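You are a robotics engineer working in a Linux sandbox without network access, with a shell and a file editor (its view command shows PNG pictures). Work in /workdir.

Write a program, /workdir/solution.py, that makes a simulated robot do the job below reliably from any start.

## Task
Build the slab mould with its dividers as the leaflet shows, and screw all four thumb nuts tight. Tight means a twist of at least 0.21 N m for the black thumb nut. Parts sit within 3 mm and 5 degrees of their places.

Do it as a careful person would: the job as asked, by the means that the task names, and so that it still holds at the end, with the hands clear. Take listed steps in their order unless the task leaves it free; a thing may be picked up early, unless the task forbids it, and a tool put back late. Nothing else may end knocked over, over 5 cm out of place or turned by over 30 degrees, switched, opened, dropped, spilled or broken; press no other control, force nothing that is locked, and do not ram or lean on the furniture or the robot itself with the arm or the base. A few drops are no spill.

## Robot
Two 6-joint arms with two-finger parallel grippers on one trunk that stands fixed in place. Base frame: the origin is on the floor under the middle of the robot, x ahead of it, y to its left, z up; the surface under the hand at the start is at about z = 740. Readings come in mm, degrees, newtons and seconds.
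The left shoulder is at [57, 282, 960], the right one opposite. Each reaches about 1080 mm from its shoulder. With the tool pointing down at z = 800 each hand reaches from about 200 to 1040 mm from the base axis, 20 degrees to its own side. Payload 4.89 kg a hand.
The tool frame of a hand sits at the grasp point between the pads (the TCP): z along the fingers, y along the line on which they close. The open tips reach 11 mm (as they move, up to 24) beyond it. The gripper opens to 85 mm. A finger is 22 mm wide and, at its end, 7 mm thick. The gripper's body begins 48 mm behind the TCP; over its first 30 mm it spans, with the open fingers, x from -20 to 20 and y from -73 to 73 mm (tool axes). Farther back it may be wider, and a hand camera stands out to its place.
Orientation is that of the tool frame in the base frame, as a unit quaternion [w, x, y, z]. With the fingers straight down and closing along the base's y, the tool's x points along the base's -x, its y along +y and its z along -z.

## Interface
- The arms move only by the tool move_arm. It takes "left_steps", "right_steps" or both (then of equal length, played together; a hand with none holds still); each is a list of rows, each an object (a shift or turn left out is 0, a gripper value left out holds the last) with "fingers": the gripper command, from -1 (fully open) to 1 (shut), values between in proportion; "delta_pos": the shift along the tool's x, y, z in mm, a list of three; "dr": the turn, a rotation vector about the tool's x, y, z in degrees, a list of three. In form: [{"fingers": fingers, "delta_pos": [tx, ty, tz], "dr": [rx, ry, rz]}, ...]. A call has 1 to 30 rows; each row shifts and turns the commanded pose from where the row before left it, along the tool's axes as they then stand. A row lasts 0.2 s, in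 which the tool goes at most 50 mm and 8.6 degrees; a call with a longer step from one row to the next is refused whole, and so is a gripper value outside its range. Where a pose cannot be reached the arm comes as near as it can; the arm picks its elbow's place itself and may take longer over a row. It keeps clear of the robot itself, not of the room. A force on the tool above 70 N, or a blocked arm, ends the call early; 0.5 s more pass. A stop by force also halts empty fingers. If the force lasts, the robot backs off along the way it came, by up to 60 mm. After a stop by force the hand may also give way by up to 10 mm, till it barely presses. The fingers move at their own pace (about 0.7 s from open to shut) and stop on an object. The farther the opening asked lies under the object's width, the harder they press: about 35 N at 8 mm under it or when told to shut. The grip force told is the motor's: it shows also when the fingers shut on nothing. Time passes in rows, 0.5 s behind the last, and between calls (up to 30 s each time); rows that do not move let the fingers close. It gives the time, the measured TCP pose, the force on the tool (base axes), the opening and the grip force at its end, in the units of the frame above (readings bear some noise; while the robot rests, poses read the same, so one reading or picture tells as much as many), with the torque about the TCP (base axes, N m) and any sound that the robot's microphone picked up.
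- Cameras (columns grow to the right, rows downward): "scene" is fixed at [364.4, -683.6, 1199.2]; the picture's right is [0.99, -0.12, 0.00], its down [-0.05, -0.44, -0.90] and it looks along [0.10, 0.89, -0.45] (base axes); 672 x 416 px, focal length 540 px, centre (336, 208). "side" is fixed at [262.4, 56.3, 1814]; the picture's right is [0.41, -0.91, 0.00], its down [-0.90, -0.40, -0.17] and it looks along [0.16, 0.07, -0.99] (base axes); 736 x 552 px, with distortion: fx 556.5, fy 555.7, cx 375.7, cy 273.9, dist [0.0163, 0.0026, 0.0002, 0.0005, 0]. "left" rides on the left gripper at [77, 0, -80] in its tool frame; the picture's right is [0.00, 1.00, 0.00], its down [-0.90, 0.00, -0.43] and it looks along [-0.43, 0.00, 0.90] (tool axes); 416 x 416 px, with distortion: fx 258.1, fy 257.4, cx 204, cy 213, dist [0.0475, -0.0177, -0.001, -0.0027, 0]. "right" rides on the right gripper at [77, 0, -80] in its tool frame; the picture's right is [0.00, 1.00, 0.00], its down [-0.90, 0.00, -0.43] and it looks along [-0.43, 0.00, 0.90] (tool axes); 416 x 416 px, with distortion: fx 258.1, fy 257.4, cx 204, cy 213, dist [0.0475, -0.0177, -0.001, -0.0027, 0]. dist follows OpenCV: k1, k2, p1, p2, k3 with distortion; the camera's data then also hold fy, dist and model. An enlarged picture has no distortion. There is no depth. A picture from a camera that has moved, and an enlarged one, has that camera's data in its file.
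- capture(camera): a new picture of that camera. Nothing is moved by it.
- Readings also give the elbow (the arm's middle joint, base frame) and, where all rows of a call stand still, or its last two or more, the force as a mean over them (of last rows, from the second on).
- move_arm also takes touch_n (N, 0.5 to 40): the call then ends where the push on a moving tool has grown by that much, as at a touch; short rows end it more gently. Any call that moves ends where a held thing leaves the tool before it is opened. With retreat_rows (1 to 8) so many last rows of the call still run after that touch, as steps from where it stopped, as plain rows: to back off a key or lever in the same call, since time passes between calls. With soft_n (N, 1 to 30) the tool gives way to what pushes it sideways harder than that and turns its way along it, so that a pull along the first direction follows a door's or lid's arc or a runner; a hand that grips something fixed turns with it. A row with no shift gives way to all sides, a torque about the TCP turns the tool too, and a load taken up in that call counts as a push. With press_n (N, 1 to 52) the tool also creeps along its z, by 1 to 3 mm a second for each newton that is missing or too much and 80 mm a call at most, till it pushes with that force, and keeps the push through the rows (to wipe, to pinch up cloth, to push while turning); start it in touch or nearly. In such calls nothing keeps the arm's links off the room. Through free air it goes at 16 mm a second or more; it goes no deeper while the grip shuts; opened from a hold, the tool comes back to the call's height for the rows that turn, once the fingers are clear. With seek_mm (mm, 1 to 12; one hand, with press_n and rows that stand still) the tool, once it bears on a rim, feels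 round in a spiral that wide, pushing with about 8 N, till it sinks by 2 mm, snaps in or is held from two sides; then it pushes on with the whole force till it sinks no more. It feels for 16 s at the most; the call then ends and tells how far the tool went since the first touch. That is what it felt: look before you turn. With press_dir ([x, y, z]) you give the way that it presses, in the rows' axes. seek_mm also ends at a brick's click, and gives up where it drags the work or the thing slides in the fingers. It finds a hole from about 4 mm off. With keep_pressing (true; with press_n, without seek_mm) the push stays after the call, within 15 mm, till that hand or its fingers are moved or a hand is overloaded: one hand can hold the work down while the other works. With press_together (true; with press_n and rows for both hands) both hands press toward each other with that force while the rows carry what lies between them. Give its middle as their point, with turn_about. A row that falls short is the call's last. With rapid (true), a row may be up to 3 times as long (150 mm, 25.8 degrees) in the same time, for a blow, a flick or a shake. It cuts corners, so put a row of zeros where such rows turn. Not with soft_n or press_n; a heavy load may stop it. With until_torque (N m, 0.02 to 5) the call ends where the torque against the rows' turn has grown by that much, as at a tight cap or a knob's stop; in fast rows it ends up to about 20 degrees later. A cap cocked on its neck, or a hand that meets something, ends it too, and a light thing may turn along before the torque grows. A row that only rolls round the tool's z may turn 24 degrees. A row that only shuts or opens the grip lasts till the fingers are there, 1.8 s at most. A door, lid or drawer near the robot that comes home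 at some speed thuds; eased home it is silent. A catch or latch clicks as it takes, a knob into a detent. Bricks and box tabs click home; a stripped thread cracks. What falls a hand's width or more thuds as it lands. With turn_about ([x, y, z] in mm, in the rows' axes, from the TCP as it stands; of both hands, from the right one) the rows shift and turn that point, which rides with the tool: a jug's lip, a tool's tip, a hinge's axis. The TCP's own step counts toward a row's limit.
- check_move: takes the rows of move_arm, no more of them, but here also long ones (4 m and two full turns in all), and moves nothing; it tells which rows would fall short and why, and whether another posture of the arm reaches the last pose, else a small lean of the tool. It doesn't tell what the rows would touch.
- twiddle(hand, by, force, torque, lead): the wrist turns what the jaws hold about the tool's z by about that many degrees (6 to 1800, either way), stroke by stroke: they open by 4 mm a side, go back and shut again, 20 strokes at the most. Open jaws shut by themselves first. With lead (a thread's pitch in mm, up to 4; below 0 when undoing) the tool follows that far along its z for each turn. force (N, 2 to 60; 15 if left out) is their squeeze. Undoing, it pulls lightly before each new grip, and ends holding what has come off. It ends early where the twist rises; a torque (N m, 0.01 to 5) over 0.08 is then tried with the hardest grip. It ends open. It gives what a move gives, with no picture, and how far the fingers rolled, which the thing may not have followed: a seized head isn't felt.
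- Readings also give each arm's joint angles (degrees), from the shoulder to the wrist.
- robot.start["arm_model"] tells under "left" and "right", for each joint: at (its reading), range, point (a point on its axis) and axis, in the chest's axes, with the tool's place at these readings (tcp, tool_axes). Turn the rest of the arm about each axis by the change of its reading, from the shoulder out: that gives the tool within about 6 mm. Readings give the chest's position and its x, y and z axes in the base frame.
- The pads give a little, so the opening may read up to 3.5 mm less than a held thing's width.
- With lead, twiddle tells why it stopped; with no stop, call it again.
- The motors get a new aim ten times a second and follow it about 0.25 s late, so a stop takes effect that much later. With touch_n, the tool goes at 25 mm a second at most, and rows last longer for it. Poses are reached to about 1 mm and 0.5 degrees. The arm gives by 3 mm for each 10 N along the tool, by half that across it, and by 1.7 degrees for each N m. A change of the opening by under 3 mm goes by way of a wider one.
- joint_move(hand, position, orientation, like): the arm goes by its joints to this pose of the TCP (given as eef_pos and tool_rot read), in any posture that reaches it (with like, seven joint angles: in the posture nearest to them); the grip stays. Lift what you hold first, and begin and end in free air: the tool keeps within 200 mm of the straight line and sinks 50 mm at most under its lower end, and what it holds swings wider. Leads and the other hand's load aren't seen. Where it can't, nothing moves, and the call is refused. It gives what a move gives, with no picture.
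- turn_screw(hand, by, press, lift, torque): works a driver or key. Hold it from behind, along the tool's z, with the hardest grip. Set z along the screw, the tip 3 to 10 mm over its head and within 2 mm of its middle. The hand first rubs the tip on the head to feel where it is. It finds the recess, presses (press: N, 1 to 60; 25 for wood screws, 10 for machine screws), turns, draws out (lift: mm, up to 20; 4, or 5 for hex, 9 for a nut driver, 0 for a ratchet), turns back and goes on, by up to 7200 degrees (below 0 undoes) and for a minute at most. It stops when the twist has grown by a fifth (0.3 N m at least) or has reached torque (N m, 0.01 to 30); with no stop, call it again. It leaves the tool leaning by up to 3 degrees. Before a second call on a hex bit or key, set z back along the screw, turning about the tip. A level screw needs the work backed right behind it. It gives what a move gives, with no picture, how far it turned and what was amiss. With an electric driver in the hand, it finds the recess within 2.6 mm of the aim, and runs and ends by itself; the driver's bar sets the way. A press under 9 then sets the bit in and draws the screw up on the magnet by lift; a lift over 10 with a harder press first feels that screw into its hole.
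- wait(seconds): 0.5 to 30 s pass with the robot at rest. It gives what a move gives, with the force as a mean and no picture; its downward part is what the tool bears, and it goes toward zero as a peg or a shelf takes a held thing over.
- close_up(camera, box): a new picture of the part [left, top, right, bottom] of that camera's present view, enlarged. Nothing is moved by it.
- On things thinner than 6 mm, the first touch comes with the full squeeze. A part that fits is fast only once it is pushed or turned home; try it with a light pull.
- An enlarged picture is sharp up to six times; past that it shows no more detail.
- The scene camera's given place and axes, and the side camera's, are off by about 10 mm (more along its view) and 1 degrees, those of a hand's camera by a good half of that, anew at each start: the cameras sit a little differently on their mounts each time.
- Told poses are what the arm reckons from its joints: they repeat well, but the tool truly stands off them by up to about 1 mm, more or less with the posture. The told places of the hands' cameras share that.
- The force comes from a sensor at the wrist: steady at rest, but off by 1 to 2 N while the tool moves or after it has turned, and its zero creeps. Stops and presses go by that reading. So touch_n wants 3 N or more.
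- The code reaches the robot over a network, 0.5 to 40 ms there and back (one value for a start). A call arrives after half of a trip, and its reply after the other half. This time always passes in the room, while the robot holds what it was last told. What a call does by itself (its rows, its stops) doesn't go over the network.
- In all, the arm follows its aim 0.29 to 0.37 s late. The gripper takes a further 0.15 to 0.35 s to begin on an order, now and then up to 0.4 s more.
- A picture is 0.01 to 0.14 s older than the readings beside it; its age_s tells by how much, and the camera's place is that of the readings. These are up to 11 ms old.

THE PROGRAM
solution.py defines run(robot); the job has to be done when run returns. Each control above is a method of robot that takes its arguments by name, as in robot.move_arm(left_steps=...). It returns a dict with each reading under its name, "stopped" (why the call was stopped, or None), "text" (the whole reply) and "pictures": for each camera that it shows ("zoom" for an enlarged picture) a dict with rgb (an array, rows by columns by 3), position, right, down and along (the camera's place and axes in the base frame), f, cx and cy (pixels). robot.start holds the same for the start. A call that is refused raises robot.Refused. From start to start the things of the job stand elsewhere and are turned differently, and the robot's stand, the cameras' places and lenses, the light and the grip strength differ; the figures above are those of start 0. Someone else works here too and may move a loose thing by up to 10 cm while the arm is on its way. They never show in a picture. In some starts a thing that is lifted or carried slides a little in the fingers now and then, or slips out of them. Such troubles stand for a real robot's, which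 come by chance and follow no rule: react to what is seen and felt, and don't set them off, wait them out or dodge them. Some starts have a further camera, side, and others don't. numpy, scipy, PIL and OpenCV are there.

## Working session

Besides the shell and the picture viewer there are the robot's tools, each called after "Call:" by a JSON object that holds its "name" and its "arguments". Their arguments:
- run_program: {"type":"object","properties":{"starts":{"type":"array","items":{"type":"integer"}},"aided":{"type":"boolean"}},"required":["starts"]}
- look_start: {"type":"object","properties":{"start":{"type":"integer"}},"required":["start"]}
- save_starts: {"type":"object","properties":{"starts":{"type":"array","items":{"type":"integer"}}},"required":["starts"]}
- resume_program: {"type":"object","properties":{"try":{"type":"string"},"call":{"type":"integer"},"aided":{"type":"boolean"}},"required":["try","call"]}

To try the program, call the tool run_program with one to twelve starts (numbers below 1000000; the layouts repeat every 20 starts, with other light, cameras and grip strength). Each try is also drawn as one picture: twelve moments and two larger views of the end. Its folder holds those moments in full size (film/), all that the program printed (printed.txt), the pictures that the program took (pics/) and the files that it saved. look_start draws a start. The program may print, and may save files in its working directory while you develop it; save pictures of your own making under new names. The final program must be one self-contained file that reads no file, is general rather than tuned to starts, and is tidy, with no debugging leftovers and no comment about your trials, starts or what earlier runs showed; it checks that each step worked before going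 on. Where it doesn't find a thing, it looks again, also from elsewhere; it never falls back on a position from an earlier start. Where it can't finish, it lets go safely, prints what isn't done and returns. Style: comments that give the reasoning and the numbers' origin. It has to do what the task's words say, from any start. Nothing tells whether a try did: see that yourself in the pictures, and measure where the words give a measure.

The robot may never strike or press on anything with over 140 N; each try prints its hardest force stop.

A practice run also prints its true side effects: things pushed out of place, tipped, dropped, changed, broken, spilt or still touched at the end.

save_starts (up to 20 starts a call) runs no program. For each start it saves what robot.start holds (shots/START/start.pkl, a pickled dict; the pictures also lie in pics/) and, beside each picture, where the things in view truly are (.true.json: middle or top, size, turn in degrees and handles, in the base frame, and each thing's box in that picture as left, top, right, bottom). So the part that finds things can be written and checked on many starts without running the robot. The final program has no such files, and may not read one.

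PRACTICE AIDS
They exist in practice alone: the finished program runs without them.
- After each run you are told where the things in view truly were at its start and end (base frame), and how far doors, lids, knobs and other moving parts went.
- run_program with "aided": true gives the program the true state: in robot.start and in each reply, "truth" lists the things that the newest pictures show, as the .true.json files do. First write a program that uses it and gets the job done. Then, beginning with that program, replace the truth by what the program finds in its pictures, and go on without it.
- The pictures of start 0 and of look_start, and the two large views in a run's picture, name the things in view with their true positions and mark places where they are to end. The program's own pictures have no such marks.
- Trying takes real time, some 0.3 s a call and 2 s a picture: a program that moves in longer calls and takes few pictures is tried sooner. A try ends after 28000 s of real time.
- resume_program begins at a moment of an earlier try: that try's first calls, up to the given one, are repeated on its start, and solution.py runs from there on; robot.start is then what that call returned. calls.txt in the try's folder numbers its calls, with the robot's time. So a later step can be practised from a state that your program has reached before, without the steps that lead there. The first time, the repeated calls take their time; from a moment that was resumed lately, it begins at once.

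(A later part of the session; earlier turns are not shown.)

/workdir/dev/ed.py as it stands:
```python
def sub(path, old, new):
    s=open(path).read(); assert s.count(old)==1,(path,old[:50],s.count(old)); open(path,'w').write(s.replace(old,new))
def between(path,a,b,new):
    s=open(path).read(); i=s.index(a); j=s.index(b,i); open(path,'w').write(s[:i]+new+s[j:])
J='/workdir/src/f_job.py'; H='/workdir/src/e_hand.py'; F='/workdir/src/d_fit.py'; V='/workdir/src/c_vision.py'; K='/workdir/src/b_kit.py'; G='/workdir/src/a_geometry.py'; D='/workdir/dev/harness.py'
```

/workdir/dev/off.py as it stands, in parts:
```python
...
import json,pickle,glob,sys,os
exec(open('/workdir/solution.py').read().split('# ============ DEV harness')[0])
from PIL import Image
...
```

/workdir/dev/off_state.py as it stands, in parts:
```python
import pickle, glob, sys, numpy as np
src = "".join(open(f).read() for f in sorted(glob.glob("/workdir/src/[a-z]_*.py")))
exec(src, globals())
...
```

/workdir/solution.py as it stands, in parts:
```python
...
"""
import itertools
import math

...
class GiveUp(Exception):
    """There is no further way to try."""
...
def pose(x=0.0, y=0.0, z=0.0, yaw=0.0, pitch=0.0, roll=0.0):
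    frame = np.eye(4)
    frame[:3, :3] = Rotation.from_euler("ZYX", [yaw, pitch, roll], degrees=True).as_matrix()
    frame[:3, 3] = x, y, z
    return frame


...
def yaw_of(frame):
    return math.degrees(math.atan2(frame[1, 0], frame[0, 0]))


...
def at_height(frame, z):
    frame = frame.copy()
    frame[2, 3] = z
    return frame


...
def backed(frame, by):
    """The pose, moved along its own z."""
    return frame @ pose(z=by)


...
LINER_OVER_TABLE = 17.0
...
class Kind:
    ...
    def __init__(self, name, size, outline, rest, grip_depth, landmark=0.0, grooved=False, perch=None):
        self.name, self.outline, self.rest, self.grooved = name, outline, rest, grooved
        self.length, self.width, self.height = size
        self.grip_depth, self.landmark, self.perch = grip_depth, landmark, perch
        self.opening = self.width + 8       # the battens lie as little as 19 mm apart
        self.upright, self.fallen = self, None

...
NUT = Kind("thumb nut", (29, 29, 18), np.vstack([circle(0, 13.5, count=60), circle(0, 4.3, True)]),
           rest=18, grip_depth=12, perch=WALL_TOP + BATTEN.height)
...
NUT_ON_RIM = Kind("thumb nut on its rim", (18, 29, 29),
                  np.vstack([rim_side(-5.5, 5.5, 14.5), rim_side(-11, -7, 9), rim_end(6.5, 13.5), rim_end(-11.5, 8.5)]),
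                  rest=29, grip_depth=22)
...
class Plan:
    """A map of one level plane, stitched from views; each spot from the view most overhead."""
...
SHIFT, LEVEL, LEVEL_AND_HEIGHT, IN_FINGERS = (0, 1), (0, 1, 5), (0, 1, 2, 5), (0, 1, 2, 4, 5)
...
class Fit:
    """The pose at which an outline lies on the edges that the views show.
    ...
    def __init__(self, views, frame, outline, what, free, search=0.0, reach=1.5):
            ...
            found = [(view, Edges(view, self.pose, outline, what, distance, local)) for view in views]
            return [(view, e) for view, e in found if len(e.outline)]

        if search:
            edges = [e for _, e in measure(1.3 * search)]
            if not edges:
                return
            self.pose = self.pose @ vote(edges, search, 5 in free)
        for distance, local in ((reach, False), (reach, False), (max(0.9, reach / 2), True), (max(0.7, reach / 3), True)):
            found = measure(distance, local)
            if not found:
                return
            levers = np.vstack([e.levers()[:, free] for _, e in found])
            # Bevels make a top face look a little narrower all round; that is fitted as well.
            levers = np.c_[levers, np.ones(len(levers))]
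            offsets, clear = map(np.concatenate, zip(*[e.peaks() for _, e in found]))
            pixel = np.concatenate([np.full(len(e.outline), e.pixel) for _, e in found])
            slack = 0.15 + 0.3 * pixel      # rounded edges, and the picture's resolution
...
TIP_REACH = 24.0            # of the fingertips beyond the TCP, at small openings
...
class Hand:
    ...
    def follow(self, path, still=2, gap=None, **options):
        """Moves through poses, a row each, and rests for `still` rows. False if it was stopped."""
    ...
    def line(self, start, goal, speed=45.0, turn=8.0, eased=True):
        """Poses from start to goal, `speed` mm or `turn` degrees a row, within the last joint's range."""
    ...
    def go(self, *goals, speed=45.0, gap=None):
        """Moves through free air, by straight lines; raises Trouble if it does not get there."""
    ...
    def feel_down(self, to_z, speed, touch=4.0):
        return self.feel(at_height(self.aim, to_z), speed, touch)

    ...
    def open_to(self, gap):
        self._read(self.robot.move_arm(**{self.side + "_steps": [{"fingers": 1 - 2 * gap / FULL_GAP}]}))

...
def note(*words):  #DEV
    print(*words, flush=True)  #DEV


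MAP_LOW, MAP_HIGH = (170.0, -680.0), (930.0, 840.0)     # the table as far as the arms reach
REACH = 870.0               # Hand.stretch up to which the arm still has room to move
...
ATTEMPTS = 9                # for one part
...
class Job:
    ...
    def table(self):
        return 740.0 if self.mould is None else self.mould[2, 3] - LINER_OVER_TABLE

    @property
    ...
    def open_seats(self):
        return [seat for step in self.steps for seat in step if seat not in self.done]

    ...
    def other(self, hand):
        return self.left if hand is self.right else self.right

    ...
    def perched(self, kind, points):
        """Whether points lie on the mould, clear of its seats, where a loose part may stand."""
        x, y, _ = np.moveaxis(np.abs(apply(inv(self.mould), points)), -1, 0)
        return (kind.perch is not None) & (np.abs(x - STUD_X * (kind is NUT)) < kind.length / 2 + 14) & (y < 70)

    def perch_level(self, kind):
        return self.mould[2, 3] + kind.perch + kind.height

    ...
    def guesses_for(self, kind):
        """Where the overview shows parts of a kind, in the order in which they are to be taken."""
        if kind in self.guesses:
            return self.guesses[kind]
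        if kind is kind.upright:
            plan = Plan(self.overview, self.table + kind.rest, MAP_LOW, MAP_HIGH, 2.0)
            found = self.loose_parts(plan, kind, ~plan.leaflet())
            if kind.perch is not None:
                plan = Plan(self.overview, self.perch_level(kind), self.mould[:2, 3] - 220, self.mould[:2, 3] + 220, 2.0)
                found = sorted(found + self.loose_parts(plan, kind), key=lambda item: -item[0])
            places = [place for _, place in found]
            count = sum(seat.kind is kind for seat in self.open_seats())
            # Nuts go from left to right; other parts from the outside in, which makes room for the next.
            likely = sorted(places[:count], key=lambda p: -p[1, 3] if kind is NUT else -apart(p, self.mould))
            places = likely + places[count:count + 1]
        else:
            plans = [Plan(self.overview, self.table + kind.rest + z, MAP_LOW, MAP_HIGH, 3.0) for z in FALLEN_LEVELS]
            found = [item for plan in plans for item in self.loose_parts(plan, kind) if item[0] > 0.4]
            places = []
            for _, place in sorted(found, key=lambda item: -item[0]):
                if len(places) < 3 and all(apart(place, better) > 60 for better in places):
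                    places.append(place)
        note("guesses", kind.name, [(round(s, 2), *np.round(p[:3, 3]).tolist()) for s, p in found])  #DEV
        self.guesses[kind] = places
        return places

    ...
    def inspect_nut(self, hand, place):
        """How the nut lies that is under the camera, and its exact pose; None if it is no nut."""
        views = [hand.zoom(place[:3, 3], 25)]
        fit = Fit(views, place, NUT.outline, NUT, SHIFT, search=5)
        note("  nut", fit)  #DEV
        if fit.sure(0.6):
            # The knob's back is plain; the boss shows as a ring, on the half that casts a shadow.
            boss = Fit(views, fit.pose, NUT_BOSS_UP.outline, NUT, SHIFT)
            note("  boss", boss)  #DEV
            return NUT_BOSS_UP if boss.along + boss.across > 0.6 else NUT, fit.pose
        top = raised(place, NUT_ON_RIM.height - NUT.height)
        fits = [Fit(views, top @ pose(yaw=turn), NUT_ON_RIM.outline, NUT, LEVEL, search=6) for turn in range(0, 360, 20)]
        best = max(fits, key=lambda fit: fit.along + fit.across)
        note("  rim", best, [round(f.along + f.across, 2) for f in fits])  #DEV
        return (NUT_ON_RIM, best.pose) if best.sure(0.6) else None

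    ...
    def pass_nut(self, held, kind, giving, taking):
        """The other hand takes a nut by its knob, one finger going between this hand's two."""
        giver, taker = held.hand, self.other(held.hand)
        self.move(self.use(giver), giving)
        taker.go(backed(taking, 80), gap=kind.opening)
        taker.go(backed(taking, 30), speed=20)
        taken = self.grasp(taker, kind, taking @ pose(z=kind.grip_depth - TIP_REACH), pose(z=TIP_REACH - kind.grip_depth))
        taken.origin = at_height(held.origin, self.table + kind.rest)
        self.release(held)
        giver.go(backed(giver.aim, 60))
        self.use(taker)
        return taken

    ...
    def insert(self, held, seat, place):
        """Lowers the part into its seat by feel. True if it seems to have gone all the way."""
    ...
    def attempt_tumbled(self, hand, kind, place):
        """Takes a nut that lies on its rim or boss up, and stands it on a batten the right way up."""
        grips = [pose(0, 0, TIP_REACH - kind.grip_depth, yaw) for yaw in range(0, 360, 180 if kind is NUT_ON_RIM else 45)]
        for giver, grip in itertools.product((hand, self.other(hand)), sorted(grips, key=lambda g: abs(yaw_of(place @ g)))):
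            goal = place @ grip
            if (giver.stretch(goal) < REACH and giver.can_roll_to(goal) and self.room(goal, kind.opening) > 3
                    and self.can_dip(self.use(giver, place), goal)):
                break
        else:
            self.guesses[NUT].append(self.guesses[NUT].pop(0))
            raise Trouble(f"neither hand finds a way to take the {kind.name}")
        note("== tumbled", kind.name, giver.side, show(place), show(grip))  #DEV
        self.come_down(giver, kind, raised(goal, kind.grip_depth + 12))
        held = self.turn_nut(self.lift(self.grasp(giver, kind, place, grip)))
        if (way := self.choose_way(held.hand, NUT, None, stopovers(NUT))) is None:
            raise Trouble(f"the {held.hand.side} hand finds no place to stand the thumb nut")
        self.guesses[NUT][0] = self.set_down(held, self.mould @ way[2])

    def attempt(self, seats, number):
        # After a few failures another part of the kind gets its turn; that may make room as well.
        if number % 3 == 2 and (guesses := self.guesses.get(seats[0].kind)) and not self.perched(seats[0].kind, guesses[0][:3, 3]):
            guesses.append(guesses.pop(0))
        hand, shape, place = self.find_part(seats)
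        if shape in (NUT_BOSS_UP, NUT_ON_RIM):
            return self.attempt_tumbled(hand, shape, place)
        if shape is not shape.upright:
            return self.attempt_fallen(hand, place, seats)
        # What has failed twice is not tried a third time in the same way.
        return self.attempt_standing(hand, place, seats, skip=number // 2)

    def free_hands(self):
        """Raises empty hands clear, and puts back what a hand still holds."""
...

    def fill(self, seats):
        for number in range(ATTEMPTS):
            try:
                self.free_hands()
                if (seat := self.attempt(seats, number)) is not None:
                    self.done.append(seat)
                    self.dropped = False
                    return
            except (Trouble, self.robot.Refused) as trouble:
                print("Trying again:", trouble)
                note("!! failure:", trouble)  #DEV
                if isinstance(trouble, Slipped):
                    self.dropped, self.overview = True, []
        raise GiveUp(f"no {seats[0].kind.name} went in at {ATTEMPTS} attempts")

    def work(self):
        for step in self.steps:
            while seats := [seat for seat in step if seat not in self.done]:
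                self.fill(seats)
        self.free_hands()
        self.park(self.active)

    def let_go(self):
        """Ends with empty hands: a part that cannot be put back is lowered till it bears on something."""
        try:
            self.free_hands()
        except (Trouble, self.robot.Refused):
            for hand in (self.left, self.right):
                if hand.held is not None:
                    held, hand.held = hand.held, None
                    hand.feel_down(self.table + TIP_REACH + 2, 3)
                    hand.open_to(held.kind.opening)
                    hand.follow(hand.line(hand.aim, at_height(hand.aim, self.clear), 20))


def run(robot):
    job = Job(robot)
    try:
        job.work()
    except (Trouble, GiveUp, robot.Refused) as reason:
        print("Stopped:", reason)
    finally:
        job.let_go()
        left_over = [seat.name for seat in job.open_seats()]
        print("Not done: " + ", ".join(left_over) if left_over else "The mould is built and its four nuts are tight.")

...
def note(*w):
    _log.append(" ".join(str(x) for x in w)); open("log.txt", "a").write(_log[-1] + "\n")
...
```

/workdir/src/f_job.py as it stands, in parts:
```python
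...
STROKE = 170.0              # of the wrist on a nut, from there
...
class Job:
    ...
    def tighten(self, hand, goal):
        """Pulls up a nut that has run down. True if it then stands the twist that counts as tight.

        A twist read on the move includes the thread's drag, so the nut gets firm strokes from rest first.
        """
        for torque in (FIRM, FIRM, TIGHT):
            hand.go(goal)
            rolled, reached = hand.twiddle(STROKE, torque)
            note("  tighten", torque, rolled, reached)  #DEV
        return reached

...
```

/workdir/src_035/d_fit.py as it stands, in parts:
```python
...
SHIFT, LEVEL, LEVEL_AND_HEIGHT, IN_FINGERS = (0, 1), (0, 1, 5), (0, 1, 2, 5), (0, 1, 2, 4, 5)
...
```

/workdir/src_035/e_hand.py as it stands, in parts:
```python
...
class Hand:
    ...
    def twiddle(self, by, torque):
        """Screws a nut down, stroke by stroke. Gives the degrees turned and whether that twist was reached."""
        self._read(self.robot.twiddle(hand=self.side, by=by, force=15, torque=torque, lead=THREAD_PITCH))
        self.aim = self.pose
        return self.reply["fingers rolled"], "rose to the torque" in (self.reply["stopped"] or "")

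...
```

```bash
cd /workdir; python3 - <<'EOF'
import sys; sys.path.insert(0,'dev')
from ed import *
sub(J,'''        taker.go(backed(taking, 80), gap=kind.opening)
        grip = pose''','''        taker.go(backed(taking, 80), gap=kind.opening)
        taker.go(backed(taking, 40), speed=20)
        grip = pose''')
sub(J,'''        A twist read on the move includes the thread's drag, so the nut gets firm strokes from rest first.
''','''        The twist is higher on the move than at rest, so the first stop comes early: firm strokes follow it.
''')
# ---- long lines
sub(F,'''        for distance, local in ((reach, False), (reach, False), (max(0.9, reach / 2), True), (max(0.7, reach / 3), True)):
''','''        passes = (reach, False), (reach, False), (max(0.9, reach / 2), True), (max(0.7, reach / 3), True)
        for distance, local in passes:
''')
sub(J,'''                plan = Plan(self.overview, self.perch_level(kind), self.mould[:2, 3] - 220, self.mould[:2, 3] + 220, 2.0)
''','''                middle = self.mould[:2, 3]
                plan = Plan(self.overview, self.perch_level(kind), middle - 220, middle + 220, 2.0)
''')
sub(J,'''        fits = [Fit(views, top @ pose(yaw=turn), NUT_ON_RIM.outline, NUT, LEVEL, search=6) for turn in range(0, 360, 20)]
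''','''        fits = [Fit(views, top @ pose(yaw=turn), NUT_ON_RIM.outline, NUT, LEVEL, search=6)
                for turn in range(0, 360, 20)]
''')
sub(J,'''        grips = [pose(0, 0, TIP_REACH - kind.grip_depth, yaw) for yaw in range(0, 360, 180 if kind is NUT_ON_RIM else 45)]
        for giver, grip in itertools.product((hand, self.other(hand)), sorted(grips, key=lambda g: abs(yaw_of(place @ g)))):
''','''        yaws = range(0, 360, 180 if kind is NUT_ON_RIM else 45)
        grips = [pose(0, 0, TIP_REACH - kind.grip_depth, yaw) for yaw in yaws]
        grips.sort(key=lambda grip: abs(yaw_of(place @ grip)))
        for giver, grip in itertools.product((hand, self.other(hand)), grips):
''')
sub(J,'''        if number % 3 == 2 and (guesses := self.guesses.get(seats[0].kind)) and not self.perched(seats[0].kind, guesses[0][:3, 3]):
''','''        guesses = self.guesses.get(seats[0].kind)
        if number % 3 == 2 and guesses and not self.perched(seats[0].kind, guesses[0][:3, 3]):
''')
sub(K,'''        self.opening = self.width + 8       # the battens lie as little as 19 mm apart
''','''        self.opening = self.width + 8       # narrow, so that a finger fits between parts that lie side by side
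''')
sub(J,'''        return 740.0 if self.mould is None else self.mould[2, 3] - LINER_OVER_TABLE
''','''        return TOLD_TABLE if self.mould is None else self.mould[2, 3] - LINER_OVER_TABLE
''')
sub(J,'''MAP_LOW, MAP_HIGH =''','''TOLD_TABLE = 740.0          # the table's height as the robot's description gives it; it is measured anew
MAP_LOW, MAP_HIGH =''')
# ---- ending
between(J,'    def fill(self, seats):','XXXX' if False else '    def work(self):','''    def fill(self, seats):
        """Fills one of a step's open seats."""
        for number in range(ATTEMPTS):
            try:
                self.free_hands()
                if (seat := self.attempt(seats, number)) is not None:
                    print(f"The {seat.name} is in place.")
                    self.done.append(seat)
                    self.dropped = False
                    return
            # A picture that shows too little can also end a fit with an error of its arithmetic.
            except (Trouble, self.robot.Refused, ValueError, cv2.error) as trouble:
                print("Trying again:", trouble)
                note("!! failure:", trouble)  #DEV
                if isinstance(trouble, Slipped):
                    self.dropped, self.overview = True, []
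        raise GiveUp(f"no {seats[0].kind.name} went in at {ATTEMPTS} attempts")

''')
s=open(J).read(); i=s.index('    def let_go(self):')
open(J,'w').write(s[:i]+'''    def let_go(self):
        """Ends with empty hands: a part that cannot be put back is lowered till it bears on something."""
        with contextlib.suppress(Trouble, self.robot.Refused):
            self.free_hands()
        for hand in (self.left, self.right):
            if hand.held is not None:
                held, hand.held = hand.held, None
                with contextlib.suppress(self.robot.Refused):
                    hand.feel_down(self.table + TIP_REACH + 2, 3)
                    hand.open_to(held.kind.opening)
                    hand.follow(hand.line(hand.aim, at_height(hand.aim, self.clear), 20))


def run(robot):
    job = Job(robot)
    try:
        job.work()
    except Exception as reason:     # whatever it was, the hands have to let go
        print("Stopped:", reason)
        job.let_go()
    left_over = [seat.name for seat in job.open_seats()]
    print("Not done: " + ", ".join(left_over) if left_over else "The mould is built and its four nuts are tight.")
''')
sub(G,'import itertools\n','import contextlib\nimport itertools\n')
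EOF
cat > dev/final.sh <<'EOF'
#!/bin/bash
# final build: no DEV lines
cd /workdir; python3 - <<'PY'
import glob,re
s="".join(open(f).read() for f in sorted(glob.glob('/workdir/src/[a-z]_*.py')))
s="".join(l for l in s.splitlines(True) if not l.rstrip().endswith('#DEV'))
s=re.sub(r'\n{4,}','\n\n\n',s)
s=re.sub(r'(# -{20,} [a-z ]+\n)\n\n+(?=[A-Z])',r'\1\n',s)
s=re.sub(r'\n\n\n+(    def )',r'\n\n\1',s)
open('/workdir/solution.py','w').write(s.rstrip()+"\n")
PY
python3 -m py_compile solution.py && rm -rf __pycache__; grep -n -E "note\(|show\(|#DEV" solution.py; awk 'length>120{print "long",FNR}' solution.py; wc -l solution.py
EOF
chmod +x dev/final.sh; dev/final.sh; echo '{}' > dev/cfg.json; grep -n "^# ----" -B3 -A3 solution.py | head -80
```

```text
1794 solution.py
33-    """There is no further way to try."""
34-
35-
36:# ---------------------------------------------------------------------------- geometry
37-
38-def pose(x=0.0, y=0.0, z=0.0, yaw=0.0, pitch=0.0, roll=0.0):
39-    frame = np.eye(4)
--
96-    return float(np.linalg.norm(a[:2, 3] - b[:2, 3]))
97-
98-
99:# ---------------------------------------------------------------------------- the kit
100-# Sizes are as measured in close-ups of the parts. The mould's frame has its origin in the
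101-# middle of the liner's surface, x along the long walls and z up.
102-
--
213-SHORT_DIVIDER.may_fall((-LONG_DIVIDER_Y, LONG_DIVIDER_Y), slots_up=False)
214-
215-
216:# ---------------------------------------------------------------------------- pictures
217-
218-TABLE_COLOUR = np.array([80.0, 98.0, 114.0])    # the table's blue at an average exposure
219-# A hand camera's told place and its axes (right, down, along), in the frame that class Hand uses.
--
403-        return score, turns
404-
405-
406:# ---------------------------------------------------------------------------- fitting outlines
407-
408-# Which of a pose's six numbers (shift x, y, z; turn about x, y, z) a fit may change.
409-SHIFT, LEVEL, LEVEL_AND_HEIGHT, IN_FINGERS = (0, 1), (0, 1, 5), (0, 1, 2, 5), (0, 1, 2, 4, 5)
--
581-    return nudge(solution.x[:6]), liner @ pose(*solution.x[6:]), float(np.median(np.abs(solution.fun)))
582-
583-
584:# ---------------------------------------------------------------------------- the hands
585-# A hand's frame is its tool frame turned so that z points up from the fingers: it equals the
586-# base's axes when the fingers point down and the camera is on the robot's side.
587-
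--
808-        return goal @ pose(*-self.lens)
809-
810-
811:# ---------------------------------------------------------------------------- the job
812-
813-TOLD_TABLE = 740.0          # the table's height as the robot's description gives it; it is measured anew
814-MAP_LOW, MAP_HIGH = (170.0, -680.0), (930.0, 840.0)     # the table as far as the arms reach
```

```bash
cd /workdir; cat > dev/unused.py <<'EOF'
import ast,re,builtins
src=open('/workdir/solution.py').read(); t=ast.parse(src)
loads={n.id for n in ast.walk(t) if isinstance(n,ast.Name) and isinstance(n.ctx,ast.Load)}
attrs={n.attr for n in ast.walk(t) if isinstance(n,ast.Attribute) and isinstance(n.ctx,ast.Load)}
top=set()
for n in t.body:
    if isinstance(n,(ast.FunctionDef,ast.ClassDef)): top.add(n.name)
    elif isinstance(n,ast.Assign):
        for m in ast.walk(n):
            if isinstance(m,ast.Name) and isinstance(m.ctx,ast.Store): top.add(m.id)
    elif isinstance(n,(ast.Import,ast.ImportFrom)):
        for a in n.names: top.add(a.asname or a.name)
print('unused top',sorted(top-loads))
for c in t.body:
    if isinstance(c,ast.ClassDef):
        for f in c.body:
            if isinstance(f,ast.FunctionDef) and f.name not in attrs and not f.name.startswith('__'): print('unused method',c.name,f.name)
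print('unused attrs',sorted({n.attr for n in ast.walk(t) if isinstance(n,ast.Attribute) and isinstance(n.ctx,ast.Store)}-attrs))
for f in ast.walk(t):
    if isinstance(f,ast.FunctionDef):
        st={n.id for n in ast.walk(f) if isinstance(n,ast.Name) and isinstance(n.ctx,ast.Store)}|{a.arg for g in ast.walk(f) if isinstance(g,(ast.FunctionDef,ast.Lambda)) for a in g.args.args+g.args.kwonlyargs+[x for x in (g.args.vararg,g.args.kwarg) if x]}
        st|={g.name for g in ast.walk(f) if isinstance(g,(ast.FunctionDef,ast.ExceptHandler)) and g is not f and g.name}
        ld={n.id for n in ast.walk(f) if isinstance(n,ast.Name) and isinstance(n.ctx,ast.Load)}
        if st-ld-{'_','self'}: print('unused local',f.name,st-ld-{'_','self'})
        un=ld-st-top-set(dir(builtins))
        if un: print('undefined?',f.name,un)
EOF
python3 dev/unused.py
```

```text
unused top ['IN_FINGERS', 'run']
unused attrs []
undefined? misses {'liner', 'sightings'}
unused local tighten {'rolled'}
undefined? measure {'outline', 'self', 'views', 'what'}
undefined? numbers {'self'}
undefined? stretch {'self', 'guess', 'seats'}
```

```bash
cd /workdir; python3 - <<'EOF'
import sys; sys.path.insert(0,'dev')
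from ed import *
sub(J,'''            rolled, reached = hand.twiddle(STROKE, torque)
            note("  tighten", torque, rolled, reached)  #DEV''','''            _, reached = hand.twiddle(STROKE, torque)
            note("  tighten", torque, hand.reply["fingers rolled"], reached)  #DEV''')
sub(F,'''SHIFT, LEVEL, LEVEL_AND_HEIGHT, IN_FINGERS = (0, 1), (0, 1, 5), (0, 1, 2, 5), (0, 1, 2, 4, 5)''','''SHIFT, LEVEL, LEVEL_AND_HEIGHT = (0, 1), (0, 1, 5), (0, 1, 2, 5)''')
EOF
dev/final.sh; python3 dev/unused.py; cp -r src src_036; df -h /workdir | tail -1
```

```text
1794 solution.py
unused top ['run']
unused attrs []
undefined? misses {'liner', 'sightings'}
undefined? measure {'outline', 'what', 'self', 'views'}
undefined? numbers {'self'}
undefined? stretch {'self', 'guess', 'seats'}
/dev/vda        252G   13G   69G  16% /
```

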